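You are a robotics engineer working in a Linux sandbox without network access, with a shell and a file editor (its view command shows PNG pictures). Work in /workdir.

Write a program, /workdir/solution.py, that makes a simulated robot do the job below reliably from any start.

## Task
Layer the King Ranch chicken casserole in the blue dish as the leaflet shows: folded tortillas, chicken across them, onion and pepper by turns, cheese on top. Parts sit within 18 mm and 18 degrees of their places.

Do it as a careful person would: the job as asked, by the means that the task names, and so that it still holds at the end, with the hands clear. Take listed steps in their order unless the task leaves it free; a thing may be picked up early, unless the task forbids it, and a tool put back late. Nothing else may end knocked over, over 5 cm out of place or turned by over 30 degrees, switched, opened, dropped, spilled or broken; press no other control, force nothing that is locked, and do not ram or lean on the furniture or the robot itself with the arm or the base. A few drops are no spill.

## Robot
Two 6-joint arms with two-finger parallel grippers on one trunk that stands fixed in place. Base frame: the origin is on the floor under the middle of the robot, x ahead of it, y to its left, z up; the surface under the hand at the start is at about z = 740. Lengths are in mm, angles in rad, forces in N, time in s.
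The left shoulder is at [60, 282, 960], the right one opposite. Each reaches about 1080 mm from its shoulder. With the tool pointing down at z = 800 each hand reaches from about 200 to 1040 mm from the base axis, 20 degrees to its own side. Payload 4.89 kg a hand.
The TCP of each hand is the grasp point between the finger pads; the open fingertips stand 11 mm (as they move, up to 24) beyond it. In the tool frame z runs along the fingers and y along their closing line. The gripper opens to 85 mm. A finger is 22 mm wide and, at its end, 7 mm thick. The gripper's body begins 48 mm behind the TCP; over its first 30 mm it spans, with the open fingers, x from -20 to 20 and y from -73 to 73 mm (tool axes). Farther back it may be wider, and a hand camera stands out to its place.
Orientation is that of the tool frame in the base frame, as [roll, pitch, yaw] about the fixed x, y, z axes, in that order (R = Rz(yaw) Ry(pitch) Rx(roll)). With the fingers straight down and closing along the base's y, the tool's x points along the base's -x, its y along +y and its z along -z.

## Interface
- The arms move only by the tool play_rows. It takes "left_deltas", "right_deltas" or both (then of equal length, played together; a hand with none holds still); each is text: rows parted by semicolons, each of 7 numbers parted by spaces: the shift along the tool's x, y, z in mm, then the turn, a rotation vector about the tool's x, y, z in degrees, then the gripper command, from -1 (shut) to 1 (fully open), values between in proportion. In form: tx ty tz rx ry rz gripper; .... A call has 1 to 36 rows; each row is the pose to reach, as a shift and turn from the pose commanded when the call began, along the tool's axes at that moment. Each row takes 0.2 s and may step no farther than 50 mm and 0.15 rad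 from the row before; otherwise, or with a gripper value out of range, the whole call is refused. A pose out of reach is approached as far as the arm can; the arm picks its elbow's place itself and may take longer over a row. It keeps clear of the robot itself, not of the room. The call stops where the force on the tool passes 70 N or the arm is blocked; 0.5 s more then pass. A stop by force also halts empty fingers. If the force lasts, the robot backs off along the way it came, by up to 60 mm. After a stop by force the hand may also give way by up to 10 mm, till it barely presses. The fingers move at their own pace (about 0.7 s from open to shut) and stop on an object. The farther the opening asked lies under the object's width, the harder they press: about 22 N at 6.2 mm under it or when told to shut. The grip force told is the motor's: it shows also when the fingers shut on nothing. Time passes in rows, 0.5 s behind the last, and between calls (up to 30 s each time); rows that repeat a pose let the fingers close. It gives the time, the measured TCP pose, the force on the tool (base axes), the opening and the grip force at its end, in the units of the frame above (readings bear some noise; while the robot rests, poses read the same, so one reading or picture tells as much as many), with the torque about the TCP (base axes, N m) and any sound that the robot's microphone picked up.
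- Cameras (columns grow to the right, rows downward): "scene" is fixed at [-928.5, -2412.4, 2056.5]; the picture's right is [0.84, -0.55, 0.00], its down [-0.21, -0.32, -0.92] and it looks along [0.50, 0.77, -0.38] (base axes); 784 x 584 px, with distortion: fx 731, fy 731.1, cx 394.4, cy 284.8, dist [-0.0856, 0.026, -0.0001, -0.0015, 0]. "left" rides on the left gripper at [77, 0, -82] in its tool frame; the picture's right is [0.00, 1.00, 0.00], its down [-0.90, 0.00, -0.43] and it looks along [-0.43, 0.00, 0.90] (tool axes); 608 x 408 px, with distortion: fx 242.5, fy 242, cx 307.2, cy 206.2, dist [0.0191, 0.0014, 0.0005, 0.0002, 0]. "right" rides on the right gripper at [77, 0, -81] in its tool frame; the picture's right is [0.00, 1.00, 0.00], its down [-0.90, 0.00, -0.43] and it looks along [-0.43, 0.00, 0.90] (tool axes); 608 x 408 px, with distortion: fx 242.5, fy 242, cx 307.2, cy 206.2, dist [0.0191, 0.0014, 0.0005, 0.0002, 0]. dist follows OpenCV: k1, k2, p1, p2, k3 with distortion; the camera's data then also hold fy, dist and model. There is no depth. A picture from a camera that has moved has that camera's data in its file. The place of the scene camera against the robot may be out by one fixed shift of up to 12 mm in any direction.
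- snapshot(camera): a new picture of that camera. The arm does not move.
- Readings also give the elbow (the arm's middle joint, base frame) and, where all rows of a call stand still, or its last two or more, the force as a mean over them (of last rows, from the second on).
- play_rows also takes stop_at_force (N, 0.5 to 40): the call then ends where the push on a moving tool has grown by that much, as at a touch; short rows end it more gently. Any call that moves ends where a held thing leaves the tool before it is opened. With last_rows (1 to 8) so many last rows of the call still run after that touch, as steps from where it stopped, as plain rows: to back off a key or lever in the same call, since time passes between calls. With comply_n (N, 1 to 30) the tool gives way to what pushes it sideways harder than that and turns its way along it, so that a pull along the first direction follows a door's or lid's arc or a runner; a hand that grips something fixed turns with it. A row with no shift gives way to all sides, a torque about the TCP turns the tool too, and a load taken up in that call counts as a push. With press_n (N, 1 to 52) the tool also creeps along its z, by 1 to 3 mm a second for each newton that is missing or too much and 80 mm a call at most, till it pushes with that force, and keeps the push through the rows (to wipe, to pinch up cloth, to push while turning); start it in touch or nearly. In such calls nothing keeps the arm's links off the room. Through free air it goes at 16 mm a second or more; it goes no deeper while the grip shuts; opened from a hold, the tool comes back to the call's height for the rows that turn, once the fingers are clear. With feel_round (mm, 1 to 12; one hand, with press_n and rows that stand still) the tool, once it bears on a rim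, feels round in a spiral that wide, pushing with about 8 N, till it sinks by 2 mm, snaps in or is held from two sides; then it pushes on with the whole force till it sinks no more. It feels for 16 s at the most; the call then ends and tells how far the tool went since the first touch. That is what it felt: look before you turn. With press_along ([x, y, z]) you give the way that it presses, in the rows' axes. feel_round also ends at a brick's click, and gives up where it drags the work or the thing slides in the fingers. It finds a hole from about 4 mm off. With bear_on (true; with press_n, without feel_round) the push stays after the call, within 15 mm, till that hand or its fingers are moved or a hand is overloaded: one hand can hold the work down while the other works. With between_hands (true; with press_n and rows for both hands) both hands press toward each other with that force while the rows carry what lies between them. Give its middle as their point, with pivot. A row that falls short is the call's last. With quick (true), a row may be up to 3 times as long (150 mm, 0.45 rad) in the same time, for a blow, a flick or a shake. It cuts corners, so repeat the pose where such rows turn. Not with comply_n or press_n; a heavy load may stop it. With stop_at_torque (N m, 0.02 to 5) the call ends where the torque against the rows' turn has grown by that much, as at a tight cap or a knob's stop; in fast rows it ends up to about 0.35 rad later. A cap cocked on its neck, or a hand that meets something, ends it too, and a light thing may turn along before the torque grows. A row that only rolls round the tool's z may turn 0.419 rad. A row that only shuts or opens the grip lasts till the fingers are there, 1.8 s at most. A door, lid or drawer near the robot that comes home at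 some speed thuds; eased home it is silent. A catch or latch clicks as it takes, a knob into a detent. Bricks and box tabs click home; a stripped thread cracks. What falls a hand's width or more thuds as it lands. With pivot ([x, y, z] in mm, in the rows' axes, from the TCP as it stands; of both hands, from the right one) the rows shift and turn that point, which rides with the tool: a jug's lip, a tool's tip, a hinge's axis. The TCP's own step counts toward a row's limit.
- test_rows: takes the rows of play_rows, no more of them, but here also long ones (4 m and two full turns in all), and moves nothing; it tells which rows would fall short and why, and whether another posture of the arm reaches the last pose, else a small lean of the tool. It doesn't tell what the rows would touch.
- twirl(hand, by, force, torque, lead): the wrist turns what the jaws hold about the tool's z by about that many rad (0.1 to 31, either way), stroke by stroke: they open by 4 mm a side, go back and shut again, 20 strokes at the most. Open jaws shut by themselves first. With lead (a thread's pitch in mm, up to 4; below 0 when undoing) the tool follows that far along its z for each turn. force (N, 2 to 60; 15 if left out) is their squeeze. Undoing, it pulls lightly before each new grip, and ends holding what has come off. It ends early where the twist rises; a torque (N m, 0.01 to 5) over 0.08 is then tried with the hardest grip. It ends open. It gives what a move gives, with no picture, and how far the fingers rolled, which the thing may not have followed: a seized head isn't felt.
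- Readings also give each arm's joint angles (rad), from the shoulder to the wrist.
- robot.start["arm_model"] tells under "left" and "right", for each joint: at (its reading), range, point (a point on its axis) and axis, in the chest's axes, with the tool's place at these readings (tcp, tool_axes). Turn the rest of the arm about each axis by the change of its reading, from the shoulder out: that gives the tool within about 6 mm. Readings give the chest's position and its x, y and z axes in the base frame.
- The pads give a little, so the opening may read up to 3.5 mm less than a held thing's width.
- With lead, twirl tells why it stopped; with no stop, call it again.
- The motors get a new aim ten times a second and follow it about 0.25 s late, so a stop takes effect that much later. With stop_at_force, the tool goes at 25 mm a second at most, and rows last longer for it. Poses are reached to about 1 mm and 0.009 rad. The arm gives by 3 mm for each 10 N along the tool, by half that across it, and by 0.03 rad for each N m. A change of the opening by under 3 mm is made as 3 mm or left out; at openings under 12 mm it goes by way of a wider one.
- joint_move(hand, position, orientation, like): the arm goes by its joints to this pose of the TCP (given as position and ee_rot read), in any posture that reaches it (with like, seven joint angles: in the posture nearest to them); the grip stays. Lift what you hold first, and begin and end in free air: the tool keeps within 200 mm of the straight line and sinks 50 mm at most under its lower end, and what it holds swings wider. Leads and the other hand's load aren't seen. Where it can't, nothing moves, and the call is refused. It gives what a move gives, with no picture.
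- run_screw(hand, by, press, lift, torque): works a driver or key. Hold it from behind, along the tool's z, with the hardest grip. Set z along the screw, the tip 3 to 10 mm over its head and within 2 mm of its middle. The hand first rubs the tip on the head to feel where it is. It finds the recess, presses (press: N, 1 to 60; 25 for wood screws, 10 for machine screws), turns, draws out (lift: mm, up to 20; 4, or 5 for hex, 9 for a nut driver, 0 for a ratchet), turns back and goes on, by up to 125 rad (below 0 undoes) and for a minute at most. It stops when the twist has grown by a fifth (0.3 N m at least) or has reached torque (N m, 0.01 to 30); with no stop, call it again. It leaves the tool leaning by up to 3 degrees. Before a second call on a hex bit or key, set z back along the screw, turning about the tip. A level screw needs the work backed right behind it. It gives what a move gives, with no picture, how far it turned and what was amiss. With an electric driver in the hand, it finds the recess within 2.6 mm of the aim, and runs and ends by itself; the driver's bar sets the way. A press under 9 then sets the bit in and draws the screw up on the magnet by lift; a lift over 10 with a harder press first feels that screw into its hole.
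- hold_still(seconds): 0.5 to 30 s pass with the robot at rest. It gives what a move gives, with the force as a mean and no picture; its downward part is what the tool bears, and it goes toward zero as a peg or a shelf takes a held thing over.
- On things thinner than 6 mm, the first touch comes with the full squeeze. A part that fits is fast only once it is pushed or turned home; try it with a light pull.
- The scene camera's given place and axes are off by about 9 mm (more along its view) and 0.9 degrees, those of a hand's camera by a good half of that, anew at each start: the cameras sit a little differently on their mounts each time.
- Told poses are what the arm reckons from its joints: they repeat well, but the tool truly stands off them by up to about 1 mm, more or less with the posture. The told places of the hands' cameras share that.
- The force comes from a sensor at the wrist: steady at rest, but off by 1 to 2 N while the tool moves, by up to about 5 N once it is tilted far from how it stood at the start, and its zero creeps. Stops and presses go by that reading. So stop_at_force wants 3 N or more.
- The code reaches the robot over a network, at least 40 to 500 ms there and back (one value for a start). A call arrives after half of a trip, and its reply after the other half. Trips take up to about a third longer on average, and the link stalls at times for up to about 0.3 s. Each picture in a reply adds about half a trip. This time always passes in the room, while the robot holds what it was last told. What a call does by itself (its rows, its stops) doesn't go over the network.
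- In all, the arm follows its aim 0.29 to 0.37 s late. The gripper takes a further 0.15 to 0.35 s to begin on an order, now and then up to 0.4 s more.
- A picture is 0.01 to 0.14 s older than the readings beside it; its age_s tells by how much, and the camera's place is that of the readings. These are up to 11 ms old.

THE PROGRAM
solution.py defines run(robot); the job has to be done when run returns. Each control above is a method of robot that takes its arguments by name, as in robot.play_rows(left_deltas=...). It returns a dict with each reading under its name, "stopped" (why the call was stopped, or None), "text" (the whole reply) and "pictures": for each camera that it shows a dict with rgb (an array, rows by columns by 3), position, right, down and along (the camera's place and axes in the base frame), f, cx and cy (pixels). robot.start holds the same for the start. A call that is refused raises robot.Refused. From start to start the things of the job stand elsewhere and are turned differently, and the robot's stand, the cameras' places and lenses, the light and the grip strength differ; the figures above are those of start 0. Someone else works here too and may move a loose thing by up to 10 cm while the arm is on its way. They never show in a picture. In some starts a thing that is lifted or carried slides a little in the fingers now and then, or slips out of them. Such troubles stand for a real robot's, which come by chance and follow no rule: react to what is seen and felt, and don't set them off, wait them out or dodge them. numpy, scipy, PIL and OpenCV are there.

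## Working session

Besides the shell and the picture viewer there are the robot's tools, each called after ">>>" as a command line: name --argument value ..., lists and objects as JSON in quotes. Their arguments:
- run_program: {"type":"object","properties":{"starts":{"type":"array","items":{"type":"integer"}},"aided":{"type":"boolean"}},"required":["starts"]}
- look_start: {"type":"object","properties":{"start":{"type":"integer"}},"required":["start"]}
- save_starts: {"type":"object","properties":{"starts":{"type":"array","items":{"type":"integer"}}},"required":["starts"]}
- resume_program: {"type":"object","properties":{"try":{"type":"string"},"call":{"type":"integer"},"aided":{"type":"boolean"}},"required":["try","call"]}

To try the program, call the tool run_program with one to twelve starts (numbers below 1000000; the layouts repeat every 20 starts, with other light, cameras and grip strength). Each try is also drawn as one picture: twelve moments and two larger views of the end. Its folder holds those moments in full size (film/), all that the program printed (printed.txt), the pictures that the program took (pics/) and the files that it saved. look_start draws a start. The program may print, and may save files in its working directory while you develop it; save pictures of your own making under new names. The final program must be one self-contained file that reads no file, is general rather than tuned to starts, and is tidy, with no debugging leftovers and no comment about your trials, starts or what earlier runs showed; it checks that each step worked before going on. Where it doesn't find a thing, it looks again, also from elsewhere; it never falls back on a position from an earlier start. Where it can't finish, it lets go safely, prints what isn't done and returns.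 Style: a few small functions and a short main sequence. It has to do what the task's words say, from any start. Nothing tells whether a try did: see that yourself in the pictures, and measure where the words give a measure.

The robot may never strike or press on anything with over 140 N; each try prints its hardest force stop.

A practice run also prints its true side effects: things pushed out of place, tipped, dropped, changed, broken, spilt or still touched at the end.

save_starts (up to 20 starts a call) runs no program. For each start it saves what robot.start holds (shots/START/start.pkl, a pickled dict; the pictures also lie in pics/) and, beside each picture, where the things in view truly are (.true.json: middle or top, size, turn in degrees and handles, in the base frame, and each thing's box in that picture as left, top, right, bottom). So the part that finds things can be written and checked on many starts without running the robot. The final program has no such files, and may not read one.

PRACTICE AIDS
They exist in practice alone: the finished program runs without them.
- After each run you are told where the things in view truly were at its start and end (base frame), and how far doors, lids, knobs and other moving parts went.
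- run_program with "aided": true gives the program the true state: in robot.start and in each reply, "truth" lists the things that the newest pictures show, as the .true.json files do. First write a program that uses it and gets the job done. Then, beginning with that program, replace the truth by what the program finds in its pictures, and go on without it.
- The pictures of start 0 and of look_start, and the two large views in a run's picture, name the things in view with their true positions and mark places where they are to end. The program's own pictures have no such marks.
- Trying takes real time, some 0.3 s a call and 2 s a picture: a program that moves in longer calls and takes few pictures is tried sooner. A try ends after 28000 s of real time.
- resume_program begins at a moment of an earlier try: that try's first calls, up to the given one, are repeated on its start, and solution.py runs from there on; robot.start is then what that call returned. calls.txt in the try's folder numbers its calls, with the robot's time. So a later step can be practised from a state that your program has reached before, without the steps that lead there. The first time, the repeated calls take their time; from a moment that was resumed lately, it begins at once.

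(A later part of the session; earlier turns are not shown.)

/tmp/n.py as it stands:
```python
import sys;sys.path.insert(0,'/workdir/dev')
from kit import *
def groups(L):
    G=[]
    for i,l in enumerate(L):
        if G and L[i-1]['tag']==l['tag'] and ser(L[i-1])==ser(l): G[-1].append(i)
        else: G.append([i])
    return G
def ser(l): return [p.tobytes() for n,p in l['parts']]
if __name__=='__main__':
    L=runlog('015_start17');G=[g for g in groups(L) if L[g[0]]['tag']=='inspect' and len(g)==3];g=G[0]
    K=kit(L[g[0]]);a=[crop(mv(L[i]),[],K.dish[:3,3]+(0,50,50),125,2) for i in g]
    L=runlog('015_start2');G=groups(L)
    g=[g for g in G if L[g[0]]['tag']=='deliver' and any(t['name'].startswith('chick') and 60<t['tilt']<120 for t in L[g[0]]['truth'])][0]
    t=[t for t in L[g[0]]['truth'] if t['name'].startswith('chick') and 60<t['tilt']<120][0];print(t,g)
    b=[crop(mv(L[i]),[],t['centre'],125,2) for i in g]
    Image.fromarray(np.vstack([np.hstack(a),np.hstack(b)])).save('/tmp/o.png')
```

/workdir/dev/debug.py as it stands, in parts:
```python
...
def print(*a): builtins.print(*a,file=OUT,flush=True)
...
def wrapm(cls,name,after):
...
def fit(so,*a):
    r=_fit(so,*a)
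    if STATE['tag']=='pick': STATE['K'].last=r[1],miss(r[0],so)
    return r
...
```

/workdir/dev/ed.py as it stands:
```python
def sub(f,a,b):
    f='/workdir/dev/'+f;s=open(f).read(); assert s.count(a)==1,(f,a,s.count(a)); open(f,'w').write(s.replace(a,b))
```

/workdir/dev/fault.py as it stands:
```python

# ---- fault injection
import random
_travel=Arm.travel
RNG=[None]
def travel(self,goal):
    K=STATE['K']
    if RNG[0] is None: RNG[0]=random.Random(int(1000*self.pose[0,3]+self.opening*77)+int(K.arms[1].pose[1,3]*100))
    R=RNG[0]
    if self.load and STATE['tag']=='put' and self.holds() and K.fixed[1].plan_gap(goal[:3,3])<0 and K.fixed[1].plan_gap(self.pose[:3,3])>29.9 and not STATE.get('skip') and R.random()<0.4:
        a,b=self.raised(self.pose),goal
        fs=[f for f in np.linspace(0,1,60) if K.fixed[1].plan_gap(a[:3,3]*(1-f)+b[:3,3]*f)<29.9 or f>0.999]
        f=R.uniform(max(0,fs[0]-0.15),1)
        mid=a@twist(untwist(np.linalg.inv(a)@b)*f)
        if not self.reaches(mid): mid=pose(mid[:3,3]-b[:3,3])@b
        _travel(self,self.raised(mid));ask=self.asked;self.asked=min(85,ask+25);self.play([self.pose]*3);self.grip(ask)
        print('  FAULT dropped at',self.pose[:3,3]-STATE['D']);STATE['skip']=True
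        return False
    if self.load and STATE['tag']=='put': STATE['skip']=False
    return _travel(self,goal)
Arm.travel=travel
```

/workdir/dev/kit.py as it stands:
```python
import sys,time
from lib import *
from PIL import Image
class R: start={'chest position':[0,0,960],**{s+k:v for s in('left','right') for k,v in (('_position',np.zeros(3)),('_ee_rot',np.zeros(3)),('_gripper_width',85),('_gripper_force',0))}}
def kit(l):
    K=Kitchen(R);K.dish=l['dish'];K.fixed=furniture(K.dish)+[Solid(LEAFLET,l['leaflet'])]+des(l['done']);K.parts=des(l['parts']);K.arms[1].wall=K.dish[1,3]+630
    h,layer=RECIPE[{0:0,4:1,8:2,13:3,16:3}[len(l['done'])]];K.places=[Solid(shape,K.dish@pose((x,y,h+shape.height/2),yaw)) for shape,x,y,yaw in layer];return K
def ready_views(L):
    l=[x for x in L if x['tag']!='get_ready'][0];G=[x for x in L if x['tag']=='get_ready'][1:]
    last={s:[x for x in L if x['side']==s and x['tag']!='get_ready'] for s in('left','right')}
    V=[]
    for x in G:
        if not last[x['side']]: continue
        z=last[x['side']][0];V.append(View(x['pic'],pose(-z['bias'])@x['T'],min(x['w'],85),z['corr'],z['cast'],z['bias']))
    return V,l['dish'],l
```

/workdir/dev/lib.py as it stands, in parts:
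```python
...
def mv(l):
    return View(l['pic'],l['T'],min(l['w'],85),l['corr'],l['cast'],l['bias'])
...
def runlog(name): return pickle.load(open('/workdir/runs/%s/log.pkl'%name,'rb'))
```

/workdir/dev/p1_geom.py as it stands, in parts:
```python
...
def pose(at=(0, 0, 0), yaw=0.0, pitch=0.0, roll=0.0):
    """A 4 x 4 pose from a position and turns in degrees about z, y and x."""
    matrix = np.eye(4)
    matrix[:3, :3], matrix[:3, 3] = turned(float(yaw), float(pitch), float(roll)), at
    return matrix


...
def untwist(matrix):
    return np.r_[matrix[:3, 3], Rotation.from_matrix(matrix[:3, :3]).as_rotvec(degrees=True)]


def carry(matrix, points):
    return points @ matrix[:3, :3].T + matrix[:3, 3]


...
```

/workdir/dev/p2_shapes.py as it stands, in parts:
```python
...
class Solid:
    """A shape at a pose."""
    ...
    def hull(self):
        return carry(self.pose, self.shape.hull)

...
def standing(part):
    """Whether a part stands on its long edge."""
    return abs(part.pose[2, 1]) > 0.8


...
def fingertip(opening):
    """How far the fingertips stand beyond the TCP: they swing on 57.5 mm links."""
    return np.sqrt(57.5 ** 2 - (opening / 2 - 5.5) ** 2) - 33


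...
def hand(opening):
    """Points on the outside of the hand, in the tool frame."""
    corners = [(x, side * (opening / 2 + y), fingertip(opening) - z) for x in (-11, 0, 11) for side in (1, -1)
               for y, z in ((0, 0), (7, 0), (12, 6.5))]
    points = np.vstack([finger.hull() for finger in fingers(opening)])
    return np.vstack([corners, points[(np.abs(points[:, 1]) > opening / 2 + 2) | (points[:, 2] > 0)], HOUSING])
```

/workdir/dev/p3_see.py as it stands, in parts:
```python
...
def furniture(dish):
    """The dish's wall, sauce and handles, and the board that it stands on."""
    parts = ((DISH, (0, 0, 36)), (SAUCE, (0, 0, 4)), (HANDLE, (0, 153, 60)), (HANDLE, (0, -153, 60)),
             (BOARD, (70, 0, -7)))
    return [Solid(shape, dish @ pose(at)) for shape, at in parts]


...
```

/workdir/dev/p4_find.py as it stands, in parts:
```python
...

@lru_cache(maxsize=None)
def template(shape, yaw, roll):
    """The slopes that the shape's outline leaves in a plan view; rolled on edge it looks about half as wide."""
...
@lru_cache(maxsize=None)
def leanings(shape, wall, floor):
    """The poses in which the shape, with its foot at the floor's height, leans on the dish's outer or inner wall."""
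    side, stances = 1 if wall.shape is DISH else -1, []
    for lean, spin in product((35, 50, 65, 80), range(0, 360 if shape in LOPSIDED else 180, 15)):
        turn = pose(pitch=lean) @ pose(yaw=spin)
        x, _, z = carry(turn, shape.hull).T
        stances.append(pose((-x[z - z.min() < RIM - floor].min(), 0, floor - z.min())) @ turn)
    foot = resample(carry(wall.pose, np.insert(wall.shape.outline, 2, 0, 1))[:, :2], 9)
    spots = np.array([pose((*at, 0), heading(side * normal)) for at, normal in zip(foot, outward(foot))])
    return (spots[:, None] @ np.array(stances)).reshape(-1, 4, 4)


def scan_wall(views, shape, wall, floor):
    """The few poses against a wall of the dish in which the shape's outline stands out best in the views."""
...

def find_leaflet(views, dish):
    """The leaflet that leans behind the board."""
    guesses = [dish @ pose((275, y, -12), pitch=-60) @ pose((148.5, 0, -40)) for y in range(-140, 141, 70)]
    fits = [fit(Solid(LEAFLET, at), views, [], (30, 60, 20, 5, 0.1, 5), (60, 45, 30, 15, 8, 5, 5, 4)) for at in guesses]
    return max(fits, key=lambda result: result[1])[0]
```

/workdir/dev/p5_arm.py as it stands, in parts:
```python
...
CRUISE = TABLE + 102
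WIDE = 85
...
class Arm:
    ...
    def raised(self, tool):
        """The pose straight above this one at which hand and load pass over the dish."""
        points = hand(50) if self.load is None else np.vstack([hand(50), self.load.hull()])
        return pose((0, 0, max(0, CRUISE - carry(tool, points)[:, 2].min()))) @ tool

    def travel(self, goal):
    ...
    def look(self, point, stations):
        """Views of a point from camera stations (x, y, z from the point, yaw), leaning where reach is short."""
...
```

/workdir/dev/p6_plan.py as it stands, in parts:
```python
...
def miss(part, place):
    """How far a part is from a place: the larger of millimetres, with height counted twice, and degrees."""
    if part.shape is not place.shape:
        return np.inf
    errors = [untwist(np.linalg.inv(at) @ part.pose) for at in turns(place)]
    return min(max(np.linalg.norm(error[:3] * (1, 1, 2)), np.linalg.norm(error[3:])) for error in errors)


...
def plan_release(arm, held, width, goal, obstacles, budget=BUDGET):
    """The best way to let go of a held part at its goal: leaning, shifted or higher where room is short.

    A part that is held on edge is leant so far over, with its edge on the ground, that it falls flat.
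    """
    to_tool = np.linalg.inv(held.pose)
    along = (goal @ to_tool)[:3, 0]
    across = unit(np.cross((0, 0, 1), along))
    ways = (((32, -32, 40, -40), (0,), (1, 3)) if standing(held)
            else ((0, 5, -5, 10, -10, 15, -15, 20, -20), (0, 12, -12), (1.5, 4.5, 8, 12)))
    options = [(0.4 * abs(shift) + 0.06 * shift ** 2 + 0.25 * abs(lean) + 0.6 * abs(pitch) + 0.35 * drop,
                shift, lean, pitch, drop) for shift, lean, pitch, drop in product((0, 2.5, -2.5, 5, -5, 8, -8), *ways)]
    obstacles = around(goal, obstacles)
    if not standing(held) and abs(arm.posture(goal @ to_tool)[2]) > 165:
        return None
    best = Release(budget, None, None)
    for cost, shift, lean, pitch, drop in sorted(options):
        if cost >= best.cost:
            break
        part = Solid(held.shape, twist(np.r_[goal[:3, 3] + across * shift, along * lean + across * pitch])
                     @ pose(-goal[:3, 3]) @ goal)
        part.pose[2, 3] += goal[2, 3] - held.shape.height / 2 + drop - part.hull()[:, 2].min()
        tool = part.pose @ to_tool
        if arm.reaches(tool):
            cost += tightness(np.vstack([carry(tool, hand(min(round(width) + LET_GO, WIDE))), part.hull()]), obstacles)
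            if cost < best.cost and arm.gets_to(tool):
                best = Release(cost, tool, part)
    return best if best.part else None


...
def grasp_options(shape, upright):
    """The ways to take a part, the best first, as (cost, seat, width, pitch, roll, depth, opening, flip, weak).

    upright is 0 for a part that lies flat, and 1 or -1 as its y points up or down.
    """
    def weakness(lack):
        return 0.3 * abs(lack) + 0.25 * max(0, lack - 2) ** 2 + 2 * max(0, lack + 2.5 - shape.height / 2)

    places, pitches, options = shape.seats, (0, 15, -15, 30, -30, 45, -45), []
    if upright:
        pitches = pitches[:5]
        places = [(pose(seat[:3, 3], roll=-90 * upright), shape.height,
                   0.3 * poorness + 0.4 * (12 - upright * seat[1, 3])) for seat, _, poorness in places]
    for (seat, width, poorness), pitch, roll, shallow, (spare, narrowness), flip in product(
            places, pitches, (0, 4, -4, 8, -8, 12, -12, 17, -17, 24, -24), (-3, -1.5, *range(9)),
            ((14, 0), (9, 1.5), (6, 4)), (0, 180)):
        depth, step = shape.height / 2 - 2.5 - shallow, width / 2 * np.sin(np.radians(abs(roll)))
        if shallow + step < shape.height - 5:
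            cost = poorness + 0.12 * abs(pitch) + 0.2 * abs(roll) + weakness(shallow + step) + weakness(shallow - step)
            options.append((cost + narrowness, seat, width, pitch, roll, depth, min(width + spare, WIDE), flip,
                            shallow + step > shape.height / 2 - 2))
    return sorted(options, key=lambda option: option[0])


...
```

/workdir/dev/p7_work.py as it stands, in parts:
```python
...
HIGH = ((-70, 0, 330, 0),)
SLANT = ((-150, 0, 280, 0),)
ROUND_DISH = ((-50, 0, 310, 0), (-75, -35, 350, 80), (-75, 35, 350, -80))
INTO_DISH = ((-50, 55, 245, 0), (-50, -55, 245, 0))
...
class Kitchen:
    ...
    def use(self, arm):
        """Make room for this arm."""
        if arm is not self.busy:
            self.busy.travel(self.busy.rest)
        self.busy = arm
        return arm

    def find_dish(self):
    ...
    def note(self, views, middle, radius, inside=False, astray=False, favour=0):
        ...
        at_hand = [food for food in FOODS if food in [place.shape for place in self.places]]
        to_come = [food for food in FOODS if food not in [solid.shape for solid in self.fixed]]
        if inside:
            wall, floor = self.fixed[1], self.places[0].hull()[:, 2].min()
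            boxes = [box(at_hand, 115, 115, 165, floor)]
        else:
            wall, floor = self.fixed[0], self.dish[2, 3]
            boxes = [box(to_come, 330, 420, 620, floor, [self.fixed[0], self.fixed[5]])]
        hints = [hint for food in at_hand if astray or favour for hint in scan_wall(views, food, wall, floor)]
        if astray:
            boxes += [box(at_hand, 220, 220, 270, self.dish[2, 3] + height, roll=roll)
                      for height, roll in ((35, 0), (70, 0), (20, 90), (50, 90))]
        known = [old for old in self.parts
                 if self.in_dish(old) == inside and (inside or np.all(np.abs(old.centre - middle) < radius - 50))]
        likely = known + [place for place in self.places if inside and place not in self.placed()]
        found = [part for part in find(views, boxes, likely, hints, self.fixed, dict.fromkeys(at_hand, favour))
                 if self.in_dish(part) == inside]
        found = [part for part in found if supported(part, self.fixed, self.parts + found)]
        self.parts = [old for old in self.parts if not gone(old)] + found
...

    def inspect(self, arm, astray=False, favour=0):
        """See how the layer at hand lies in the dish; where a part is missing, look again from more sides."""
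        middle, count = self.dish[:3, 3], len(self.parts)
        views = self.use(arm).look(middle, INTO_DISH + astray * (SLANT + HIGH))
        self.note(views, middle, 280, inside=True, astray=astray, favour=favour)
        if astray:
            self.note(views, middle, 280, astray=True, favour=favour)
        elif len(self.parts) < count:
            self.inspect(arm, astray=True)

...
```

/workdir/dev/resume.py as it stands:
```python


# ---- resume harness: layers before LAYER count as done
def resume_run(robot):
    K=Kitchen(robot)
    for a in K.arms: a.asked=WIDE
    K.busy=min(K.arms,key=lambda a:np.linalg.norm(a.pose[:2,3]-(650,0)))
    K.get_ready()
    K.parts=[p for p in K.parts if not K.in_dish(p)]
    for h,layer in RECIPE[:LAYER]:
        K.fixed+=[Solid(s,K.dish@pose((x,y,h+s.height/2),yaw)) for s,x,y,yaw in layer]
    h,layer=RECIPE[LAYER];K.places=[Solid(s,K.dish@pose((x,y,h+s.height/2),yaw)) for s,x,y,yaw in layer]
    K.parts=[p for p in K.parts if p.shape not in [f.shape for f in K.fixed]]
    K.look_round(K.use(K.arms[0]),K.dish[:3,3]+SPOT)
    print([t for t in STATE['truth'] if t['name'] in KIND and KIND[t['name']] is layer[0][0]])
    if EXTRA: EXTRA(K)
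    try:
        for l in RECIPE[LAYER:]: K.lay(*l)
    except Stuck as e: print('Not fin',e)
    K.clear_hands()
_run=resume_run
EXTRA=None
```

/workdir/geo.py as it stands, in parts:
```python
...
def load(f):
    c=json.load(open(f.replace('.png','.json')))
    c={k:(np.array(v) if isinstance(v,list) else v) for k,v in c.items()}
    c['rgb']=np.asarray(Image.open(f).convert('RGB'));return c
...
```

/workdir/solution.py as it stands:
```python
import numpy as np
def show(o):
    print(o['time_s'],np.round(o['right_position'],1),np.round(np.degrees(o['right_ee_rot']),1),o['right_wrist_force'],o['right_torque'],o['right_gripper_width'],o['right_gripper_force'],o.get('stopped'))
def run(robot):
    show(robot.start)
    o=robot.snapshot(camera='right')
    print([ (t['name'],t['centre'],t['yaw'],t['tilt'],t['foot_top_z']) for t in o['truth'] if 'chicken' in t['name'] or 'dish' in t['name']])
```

>>> resume_program --try "036_start140" --call 212 --aided true

```text
start 140: the program ran to its end; ended at 512 s after 1 calls; force stops 0; side effects: kr chicken0 is still touched; picture: runs/038_start140/film.png
truly, at the start (base frame, mm): folded tortilla middle [565.0, 295.0, 761.0], turned -90.0 degrees; folded tortilla middle [565.0, 375.0, 761.0], turned -90.0 degrees; folded tortilla middle [735.0, 295.0, 761.0], turned -90.0 degrees; folded tortilla middle [776.0, 383.0, 761.0], turned 89.0 degrees; chicken piece middle [437.0, -189.0, 749.0], turned 81.0 degrees; chicken piece middle [610.0, -186.0, 763.0], turned -90.0 degrees; chicken piece middle [690.0, -186.0, 763.0], turned -90.0 degrees; chicken piece middle [770.0, -186.0, 763.0], turned -90.0 degrees; half onion slice middle [532.0, -233.0, 761.0], turned 170.0 degrees; half onion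 slice middle [650.0, -298.0, 761.0], turned -90.0 degrees; half onion slice middle [840.0, -224.0, 757.0], turned 10.0 degrees; green pepper strip middle [564.0, 487.0, 758.0], turned -169.0 degrees; red pepper strip middle [793.0, 493.0, 757.0], turned -52.0 degrees; cheese slice middle [805.0, 185.0, 759.0], turned 30.0 degrees; cheese slice middle [763.0, 74.0, 759.0], turned 180.0 degrees; cheese slice middle [803.0, -53.0, 759.0], turned 107.0 degrees
truly, at the end (base frame, mm): folded tortilla middle [579.0, 39.0, 769.0], turned -90.0 degrees; folded tortilla middle [580.0, 165.0, 769.0], turned -91.0 degrees; folded tortilla middle [580.0, -20.0, 769.0], turned -90.0 degrees; folded tortilla middle [579.0, 104.0, 769.0], turned -91.0 degrees; chicken piece middle [437.0, -190.0, 766.0], turned 80.0 degrees; chicken piece middle [616.0, 132.0, 785.0], turned -91.0 degrees; chicken piece middle [614.0, 8.0, 785.0], turned -90.0 degrees; half onion slice middle [532.0, -233.0, 761.0], turned 170.0 degrees; half onion slice middle [650.0, -298.0, 761.0], turned -90.0 degrees; half onion slice middle [840.0, -224.0, 757.0], turned 10.0 degrees; green pepper strip middle [564.0, 487.0, 758.0], turned -169.0 degrees; red pepper strip middle [793.0, 493.0, 757.0], turned -52.0 degrees; cheese slice middle [805.0, 185.0, 759.0], turned 30.0 degrees; cheese slice middle [763.0, 74.0, 759.0], turned 180.0 degrees; cheese slice middle [803.0, -53.0, 759.0], turned 107.0 degrees; blue casserole dish middle [580.0, 70.0, 790.0], turned -90.0 degrees
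512.0 [ 432.2 -209.7  793.5] [-176.    -0.3  -98.7] [1.0, 0.7, -1.4] [-0.1, 0.13, -0.06] 42.8 12.0 None
[('chicken piece', [437.0, -190.0, 766.0], 80.0, 13, [744.0, 788.0]), ('chicken piece', [546.0, 133.0, 785.0], -91.0, 0, [776.0, 794.0]), ('chicken piece', [616.0, 132.0, 785.0], -91.0, 0, [776.0, 794.0]), ('chicken piece', [614.0, 8.0, 785.0], -90.0, 0, [776.0, 794.0])]
```

>>> resume_program --try "036_start140" --call 213 --aided true

```text
start 140: the program ran to its end; ended at 516 s after 1 calls; force stops 0; side effects: kr chicken0 is still touched; picture: runs/039_start140/film.png
truly, at the start (base frame, mm): folded tortilla middle [565.0, 295.0, 761.0], turned -90.0 degrees; folded tortilla middle [565.0, 375.0, 761.0], turned -90.0 degrees; folded tortilla middle [735.0, 295.0, 761.0], turned -90.0 degrees; folded tortilla middle [776.0, 383.0, 761.0], turned 89.0 degrees; chicken piece middle [437.0, -189.0, 749.0], turned 81.0 degrees; chicken piece middle [610.0, -186.0, 763.0], turned -90.0 degrees; chicken piece middle [690.0, -186.0, 763.0], turned -90.0 degrees; chicken piece middle [770.0, -186.0, 763.0], turned -90.0 degrees; half onion slice middle [532.0, -233.0, 761.0], turned 170.0 degrees; half onion slice middle [650.0, -298.0, 761.0], turned -90.0 degrees; half onion slice middle [840.0, -224.0, 757.0], turned 10.0 degrees; green pepper strip middle [564.0, 487.0, 758.0], turned -169.0 degrees; red pepper strip middle [793.0, 493.0, 757.0], turned -52.0 degrees; cheese slice middle [805.0, 185.0, 759.0], turned 30.0 degrees; cheese slice middle [763.0, 74.0, 759.0], turned 180.0 degrees; cheese slice middle [803.0, -53.0, 759.0], turned 107.0 degrees
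truly, at the end (base frame, mm): folded tortilla middle [621.0, 155.0, 769.0], turned -99.0 degrees; folded tortilla middle [611.0, 98.0, 769.0], turned -100.0 degrees; folded tortilla middle [631.0, 220.0, 769.0], turned -100.0 degrees; chicken piece middle [545.0, 1.0, 844.0], turned 92.0 degrees; chicken piece middle [603.0, 253.0, 785.0], turned -100.0 degrees; chicken piece middle [672.0, 241.0, 785.0], turned -100.0 degrees; chicken piece middle [649.0, 118.0, 785.0], turned -99.0 degrees; half onion slice middle [532.0, -233.0, 761.0], turned 170.0 degrees; half onion slice middle [650.0, -298.0, 761.0], turned -90.0 degrees; half onion slice middle [840.0, -224.0, 757.0], turned 10.0 degrees; green pepper strip middle [564.0, 487.0, 758.0], turned -169.0 degrees; red pepper strip middle [793.0, 493.0, 757.0], turned -52.0 degrees; cheese slice middle [805.0, 185.0, 759.0], turned 30.0 degrees; cheese slice middle [763.0, 74.0, 759.0], turned 180.0 degrees; cheese slice middle [803.0, -53.0, 759.0], turned 107.0 degrees; walnut prep board middle [650.0, 70.0, 747.0], turned -90.0 degrees
515.1 [545.5 -15.  871.1] [179.9  -0.6 -89.9] [-2.9, -8.0, 2.6] [-0.22, 0.18, 0.17] 43.2 12.7 None
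[('chicken piece', [545.0, 1.0, 844.0], 92.0, 18, [816.0, 871.0]), ('chicken piece', [603.0, 253.0, 785.0], -100.0, 0, [776.0, 794.0]), ('chicken piece', [672.0, 241.0, 785.0], -100.0, 0, [776.0, 794.0]), ('chicken piece', [649.0, 118.0, 785.0], -99.0, 0, [776.0, 794.0])]
```

```bash
cd /workdir/runs/036_start159; python - <<'EOF'
import glob,json,numpy as np
P=sorted(glob.glob('pics/*.png'))[3:]
C=[l.split() for l in open('calls.txt')];S=[c for c in C if c[3]=='snapshot']
for p,s in list(zip(P,S)):
    if 355<=int(s[0])<=420: print(p[5:8]+p[9],s[0],*np.round(json.load(open(p[:-4]+'.json'))['position']).astype(int),end='; ')
EOF
```

```text
403r 359 578 24 998; 405r 361 578 -86 999; 407r 363 700 98 944; 409r 365 733 -24 952; 411r 367 664 38 952; 413r 369 846 29 892; 419r 375 596 30 998; 422r 377 595 -92 998; 424r 379 561 -31 1133; 426r 381 579 24 999; 428r 383 578 -87 998; 430r 385 478 -31 1034; 432r 387 558 -32 1083; 436l 390 671 80 992; 438l 392 670 -41 992; 440l 394 600 20 992; 442l 396 671 81 993; 444l 398 671 -40 994; 446l 400 601 21 993; 449l 402 670 80 993; 451l 404 670 -40 993; 453l 406 601 22 993; 455l 408 581 27 997; 457l 410 580 -84 997; 459l 412 480 -28 1032; 461l 414 560 -28 1083; 463l 416 764 112 1074; 465l 418 765 402 1074; 467l 420 620 401 1090; 
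```

```bash
cd /workdir/runs/036_start159; python - <<'EOF'
from PIL import Image
W=Image.new('RGB',(1216,816))
for i,n in enumerate(('419_right','428_right','436_left','442_left')): W.paste(Image.open('pics/%s.png'%n).rotate(180),(608*(i%2),408*(i//2)))
W.save('/tmp/m.png')
EOF
```

```text
(no output)
```

View /tmp/m.png

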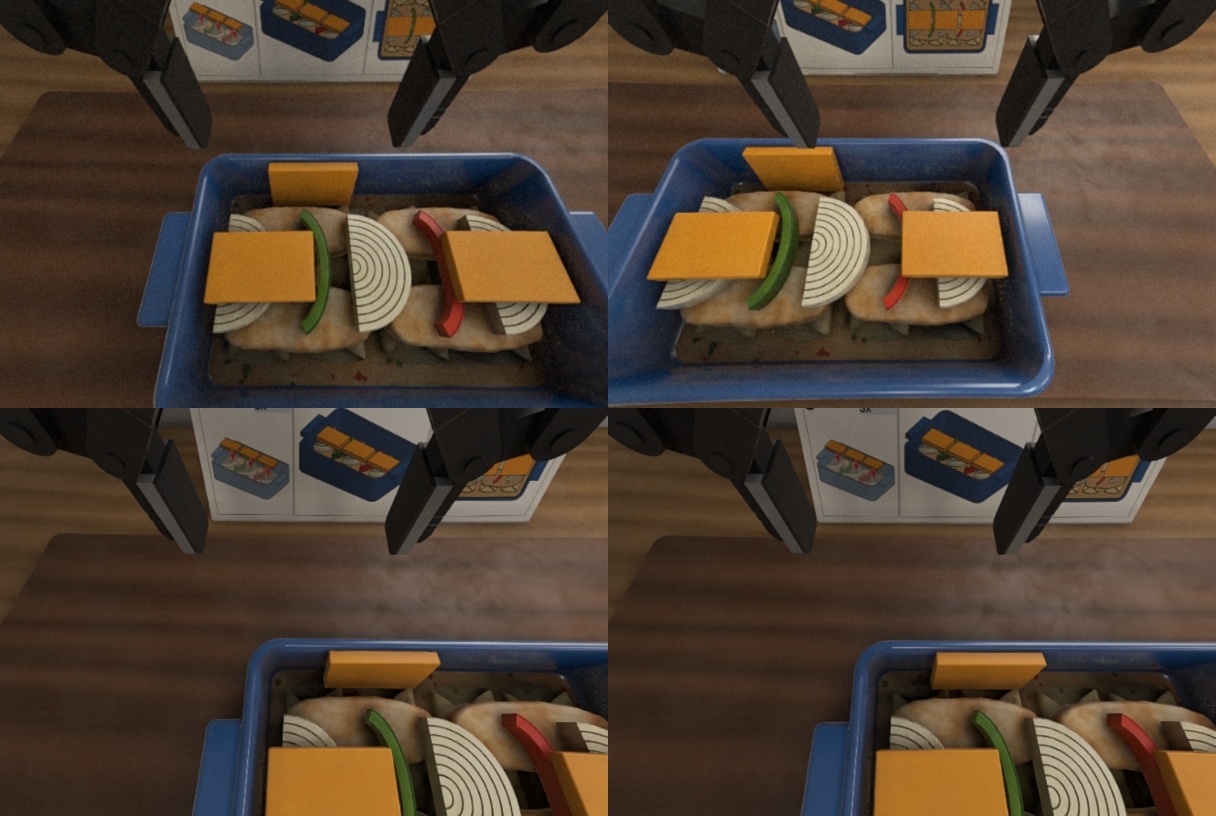

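```bash
cd /workdir/dev; cat > /tmp/d1.py <<'EOF'
# how well does the unmoved dish fit in inspection views?
import sys;sys.path.insert(0,'/workdir/dev');sys.path.insert(0,'/tmp')
from kit import *
from n import groups
import glob,os
from multiprocessing import Pool
def one(name):
    out=[]
    try: L=runlog(name)
    except Exception: return out
    for g in groups(L):
        l=L[g[0]]
        if l['tag']!='inspect' or l.get('leaflet') is None: continue
        K=kit(l);V=[mv(L[i]) for i in g]
        w,s=fit(K.fixed[0],V,K.fixed[2:4],(10,10,0.1,0.1,0.1,5),(8,6,4,3))
        e=untwist(np.linalg.inv(K.fixed[0].pose)@w.pose)
        out.append((s,np.linalg.norm(e[:2]),abs(e[5])))
        if len(out)%5==1:
            for sh in ((0,7,0),(12,0,0),(0,25,0),(0,0,6),(40,40,0)):
                so=Solid(DISH,K.fixed[0].pose@pose((*sh[:2],0),sh[2]));w,s=fit(so,V,[],(10,10,0.1,0.1,0.1,5),(8,6,4,3))
                e=untwist(np.linalg.inv(so.pose)@w.pose);out2.append((sh,s,np.linalg.norm(e[:2]),abs(e[5])))
    return name,out,list(out2)
out2=[]
names=sorted(os.path.basename(p) for pat in sys.argv[1:] for p in glob.glob('/workdir/runs/'+pat))
with Pool(2) as P_: R=[r for r in P_.map(one,names,1) if r]
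A=np.array([o for r in R for o in r[1]]);np.set_printoptions(precision=2)
print(len(A));print(np.percentile(A,[0,1,10,50,90,99,100],axis=0).T)
B=R[-1][2]+R[-2][2]
for sh in sorted({b[0] for b in B}): print(sh,np.percentile([b[1:] for b in B if b[0]==sh],[0,50,100],axis=0).T.tolist().__repr__()[:0],np.percentile([b[1:] for b in B if b[0]==sh],[0,50,100],axis=0).T.ravel())
EOF
time python /tmp/d1.py '035*' '034*' '032*' '022*'
```

```text
354
[[0.62 0.63 0.69 0.78 0.85 0.89 0.9 ]
 [0.01 0.03 0.13 0.44 0.84 1.56 1.65]
 [0.   0.   0.01 0.07 0.22 0.54 0.57]]
(0, 0, 6)  [0.39 0.78 0.89 0.03 0.43 3.66 3.73 5.9  6.11]
(0, 7, 0)  [0.62 0.79 0.89 6.63 7.09 7.8  0.   0.07 0.57]
(0, 25, 0)  [0.35 0.61 0.69 1.37 4.91 6.61 0.   0.07 0.85]
(12, 0, 0)  [ 0.2   0.4   0.75  0.52  6.85 12.43  0.    0.96  3.2 ]
(40, 40, 0)  [0.06 0.12 0.19 1.06 3.31 6.31 0.11 1.12 3.84]
real	0m42.941s
user	0m53.518s
sys	0m3.033s
```

```bash
cd /workdir/dev; cat > /tmp/e7.py <<'EOF'
import sys; sys.path.insert(0,'/workdir/dev')
from ed import sub
sub('p5_arm.py','''        """The pose straight above this one at which hand and load pass over the dish."""
        points = hand(50) if self.load is None else np.vstack([hand(50), self.load.hull()])
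        return pose((0, 0, max(0, CRUISE - carry(tool, points)[:, 2].min()))) @ tool
''','''        """The pose straight above this one at which the hand passes over the dish, even if its load droops."""
        lowest = carry(tool, hand(50))[:, 2].min()
        if self.load:
            off_centre = np.linalg.norm(tool[:2, :3] @ (self.load.centre - (0, 0, fingertip(50))))
            lowest = min(lowest, carry(tool, self.load.hull())[:, 2].min() - 1.5 * off_centre)
        return pose((0, 0, max(0, CRUISE - lowest))) @ tool
''')
sub('p6_plan.py','''    along = (goal @ to_tool)[:3, 0]
''','''    along = (goal if standing(held) else goal @ to_tool)[:3, 0]
''')
sub('p6_plan.py','''        pitches = pitches[:5]
        places = [(pose(seat[:3, 3], roll=-90 * upright), shape.height,
                   0.3 * poorness + 0.4 * (12 - upright * seat[1, 3])) for seat, _, poorness in places]
''','''        pitches, on_edge, length = pitches[:5], pose(roll=-90 * upright), round(2 * shape.extent[0])
        places = [(pose(seat[:3, 3]) @ on_edge, shape.height, 0.3 * poorness + 0.4 * (12 - upright * seat[1, 3]))
                  for seat, _, poorness in places]
        places += [(pose((0, 12 * upright, aside)) @ on_edge @ pose(yaw=90), length, 4 + abs(aside) / 3)
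                   for aside in (0, 4, -4, 8, -8) if length < WIDE - 6]
''')
sub('p6_plan.py','''    upright is 0 for a part that lies flat, and 1 or -1 as its y points up or down.
''','''    upright is 0 for a part that lies flat, and 1 or -1 as its y points up or down. A part that stands
    on edge is taken by its faces or, if it is short enough, by its ends.
''')
sub('p4_find.py','''@lru_cache(maxsize=None)
def leanings''','''def leanings''')
sub('p4_find.py','''def find_leaflet(views, dish):''','''def fit_dish(dish, views):
    """The dish's wall as the views show it, starting from a rough pose of the dish, and how sure that is."""
    wall, _, *handles, _ = furniture(dish)
    return fit(wall, views, handles, (30, 30, 0.1, 0.1, 0.1, 10), (20, 14, 9, 6, 4, 3))


def find_leaflet(views, dish):''')
sub('p7_work.py','''        hints = [hint for food in at_hand if astray or favour for hint in scan_wall(views, food, wall, floor)]
''','''        hints = [hint for food in at_hand if astray or favour
                 for level in {floor, min(floor, self.dish[2, 3] + 22)} for hint in scan_wall(views, food, wall, level)]
''')
sub('p7_work.py','''    def inspect(self, arm, astray=False, favour=0):
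        """See how the layer at hand lies in the dish; where a part is missing, look again from more sides."""
        middle, count = self.dish[:3, 3], len(self.parts)
        views = self.use(arm).look(middle, INTO_DISH + astray * (SLANT + HIGH))
''','''    def follow_dish(self, arm):
        """Find the dish anew after it has been shifted, and shift what belongs to it likewise."""
        rough = self.find_dish()
        wall, sure = fit_dish(rough, self.use(arm).look(rough[:3, 3], ROUND_DISH))
        if sure > 0.5:
            shift = wall.pose @ np.linalg.inv(self.fixed[0].pose)
            for solid in self.fixed[:4] + self.fixed[6:] + self.places + list(filter(self.in_dish, self.parts)):
                solid.pose = shift @ solid.pose
            self.dish = shift @ self.dish

    def inspect(self, arm, astray=False, favour=0):
        """See how the dish stands and how the layer lies in it; where a part is missing, look from more sides."""
        stations = INTO_DISH + astray * (SLANT + HIGH)
        views = self.use(arm).look(self.dish[:3, 3], stations)
        wall, sure = fit_dish(self.dish, views)
        if sure < 0.55 or miss(wall, self.fixed[0]) > 2.5:
            self.follow_dish(arm)
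            views = arm.look(self.dish[:3, 3], stations)
        middle, count = self.dish[:3, 3], len(self.parts)
''')
EOF
python /tmp/e7.py; cat >> debug.py <<'EOF'
wrapm(Kitchen,'follow_dish',lambda K,r,*a:(STATE.update(D=K.dish[:3,3]*(1,1,0)),print('  FOLLOW dish False',untwist(K.dish))))
EOF
sed -i 's/w,s=fit(K.fixed\[0\],V,K.fixed\[2:4\],(10,10,0.1,0.1,0.1,5),(8,6,4,3))/w,s=fit_dish(K.dish,V)/; s/w,s=fit(so,V,\[\],(10,10,0.1,0.1,0.1,5),(8,6,4,3))/w,s=fit_dish(so.pose@pose((0,0,-36)),V)/' /tmp/d1.py; python /tmp/d1.py '035*' '034*' '032*' '022*'; ./build.sh; awk 'length>120' p*.py; cat resume.py >> ../solution.py; echo "LAYER=3;SPOT=(60,40,0)" >> ../solution.py
```

```text
354
[[0.61 0.63 0.69 0.78 0.85 0.89 0.9 ]
 [0.02 0.04 0.13 0.44 0.86 1.57 1.74]
 [0.   0.   0.01 0.07 0.22 0.56 0.6 ]]
(0, 0, 6)  [0.38 0.79 0.89 0.02 0.46 3.84 3.88 5.93 6.61]
(0, 7, 0)  [0.62 0.79 0.89 6.62 7.15 7.8  0.   0.07 0.63]
(0, 25, 0)  [ 0.34  0.59  0.69  4.25  5.89 12.15  0.    0.09  0.8 ]
(12, 0, 0)  [ 0.19  0.75  0.89  0.24 11.76 12.6   0.    0.12  4.54]
(40, 40, 0)  [ 0.09  0.14  0.28  0.22 11.33 17.15  0.02  0.95  6.89]
1373 ../solution.py
```

>>> resume_program --try "036_start159" --call 379 --aided true

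```text
start 159: the program ran to its end; ended at 1100 s after 94 calls; force stops 0; side effects: none; picture: runs/040_start159/film.png
truly, at the start (base frame, mm): folded tortilla middle [615.0, 195.0, 761.0], turned -90.0 degrees; folded tortilla middle [615.0, 275.0, 761.0], turned -90.0 degrees; folded tortilla middle [820.0, 173.0, 761.0], turned -100.0 degrees; folded tortilla middle [785.0, 275.0, 761.0], turned -90.0 degrees; chicken piece middle [537.0, -285.0, 763.0], turned -107.0 degrees; chicken piece middle [660.0, -286.0, 763.0], turned -90.0 degrees; chicken piece middle [740.0, -286.0, 763.0], turned -90.0 degrees; chicken piece middle [820.0, -286.0, 763.0], turned -90.0 degrees; half onion slice middle [551.0, -441.0, 761.0], turned 46.0 degrees; half onion slice middle [665.0, -413.0, 761.0], turned -166.0 degrees; half onion slice middle [793.0, -399.0, 761.0], turned 81.0 degrees; green pepper strip middle [575.0, 377.0, 761.0], turned -104.0 degrees; red pepper strip middle [759.0, 377.0, 761.0], turned -9.0 degrees; cheese slice middle [770.0, 39.0, 759.0], turned -96.0 degrees; cheese slice middle [793.0, -56.0, 759.0], turned 154.0 degrees; cheese slice middle [873.0, -165.0, 759.0], turned -95.0 degrees
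truly, at the end (base frame, mm): folded tortilla middle [631.0, -61.0, 769.0], turned -90.0 degrees; folded tortilla middle [630.0, -123.0, 769.0], turned -90.0 degrees; folded tortilla middle [631.0, 4.0, 769.0], turned -89.0 degrees; folded tortilla middle [630.0, 65.0, 769.0], turned -90.0 degrees; chicken piece middle [664.0, 33.0, 785.0], turned -91.0 degrees; chicken piece middle [596.0, -93.0, 785.0], turned -90.0 degrees; chicken piece middle [663.0, -92.0, 785.0], turned -90.0 degrees; chicken piece middle [595.0, 33.0, 785.0], turned -90.0 degrees; half onion slice middle [628.0, -130.0, 801.0], turned -90.0 degrees; half onion slice middle [629.0, -32.0, 801.0], turned -90.0 degrees; half onion slice middle [629.0, 67.0, 801.0], turned -91.0 degrees; green pepper strip middle [631.0, 19.0, 801.0], turned -89.0 degrees; red pepper strip middle [629.0, -79.0, 801.0], turned -90.0 degrees; cheese slice middle [629.0, -29.0, 813.0], turned -90.0 degrees; cheese slice middle [629.0, -119.0, 813.0], turned 89.0 degrees; cheese slice middle [629.0, 58.0, 813.0], turned -89.0 degrees
```

```bash
cd /workdir; cut -c1-220 runs/040_start159/log.txt | grep -v "^\[{" | head -40
```

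```text
dish [628.3 -30.6 754.    0.    0.   -0. ] bias [1.7 1.6 0. ] leaflet [1021.9  -13.9  848.9] parts 0 [0, 0, 0, 0, 0, 0] cpu 25
  ASTRAY None [] cpu 2
  ASTRAY True ['cheese@[ -1.6 -88.3 812.7] y90 t0 0.97 err [-2.3  0.  -0.3] tilt 0', 'cheese@[ -0.9  86.4 812.3] y90 t0 0.95 err [-1.7 -2.2 -0.7] tilt 0', 'cheese@[ 74.3  48.2 798.5] y90 t80 0.86 err [-2.4 -1.4 -0.5] til
  ASTRAY None [] cpu 17
  seen che -2 -88 813 y90 t0 | che -1 86 812 y90 t0 | che 74 48 799 y90 t80
  truth che 77 50 799 y-90 t78 | che 1 -88 813 y89 t0 | che 1 89 813 y-89 t0
  plan 1 cheese@[  0.   0. 813.] y90 t0 -> right cost 22.1 open 85 tilt 5 held [-4.6  0.  26.6]  cpu 18
#51 t=969 examine cheese@[ 75.3  48.9 797.9] y90 t78 0.89 err [-1.5 -0.8 -1.1] tilt 78
  plan 1 cheese@[  0.   0. 813.] y90 t0 -> right cost 23.7 open 85 tilt 3 held [ 4.6 -0.  25.6]  cpu 19
   grip 73.0 -> 75.6 7.0N
  pick True last 0.92 3.5
   inhand err [ 1.  -1.2 -1.1] yaw 1 tilt 32 32 
   grip 81.0 -> 81.2 0.1N
  put cheese@[180.   29.9 759. ] y-0 t0
  ASTRAY True ['cheese@[ -1.2 -88.9 811.6] y90 t1 0.99 err [-1.9 -0.5 -1.4] tilt 0', 'cheese@[ -0.5  86.9 811.2] y90 t1 0.96 err [-1.3 -1.7 -1.8] tilt 0'] cpu 9
  ASTRAY None ['cheese@[175.7  22.5 758.8] y1 t0 1.00 err [-6.  -0.2 -0.2] tilt 0'] cpu 12
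  seen che -1 -89 812 y90 t1 | che -1 87 811 y90 t1
  truth che 1 -88 813 y89 t0 | che 1 89 813 y-89 t0
  plan 1 cheese@[  0.   0. 813.] y90 t0 -> right cost 0.5 open 64 tilt 0 held [-0.   0.  18.6]  cpu 0
#75 t=1059 examine cheese@[179.9  22.9 757.2] y2 t0 0.95 err [-1.8  0.3 -1.8] tilt 0
  plan 1 cheese@[  0.   0. 813.] y90 t0 -> right cost 1.1 open 64 tilt 0 held [-0.   0.  19.6]  cpu 0
   grip 47.0 -> 49.5 7.6N
  pick True last 0.98 0.5
   inhand err [-1.  -0.8 -1.9] yaw 0 tilt 0 0 
   grip 55.0 -> 55.1 0.1N
  put cheese@[  0.   0. 813.] y90 t0
  seen che -1 1 812 y90 t0 | che -1 -89 812 y90 t1 | che -1 87 811 y90 t1
  truth che 1 2 813 y-90 t0 | che 1 -88 813 y89 t0 | che 1 89 813 y-89 t0
RESULT worst 4 []
END t=1100 cpu=121
```

```bash
cd /workdir; ls; ls dev; wc -l dev/p*.py; cat dev/build.sh
```

```text
base.py
dev
geo.py
leafrect.py
pics
runs
shots
solution.py
start0
tools_truth.py
build.sh
corr.pkl
data.py
debug.py
dragtest.py
ed.py
fault.py
griptest.py
kit.py
lib.py
old
p1_geom.py
p2_shapes.py
p3_see.py
p4_find.py
p5_arm.py
p6_plan.py
p7_work.py
resume.py
standtest.py
tour.py
wallfault.py
   83 dev/p1_geom.py
  161 dev/p2_shapes.py
  160 dev/p3_see.py
  239 dev/p4_find.py
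  139 dev/p5_arm.py
  153 dev/p6_plan.py
  334 dev/p7_work.py
 1269 total
#!/bin/bash
cd /workdir/dev; cat p[0-9]_*.py > ../solution.py; [ "$1" = clean ] || cat debug.py >> ../solution.py; [ "$1" = fault ] && cat fault.py >> ../solution.py; python -c "import ast;ast.parse(open('../solution.py').read())"; wc -l ../solution.py
```

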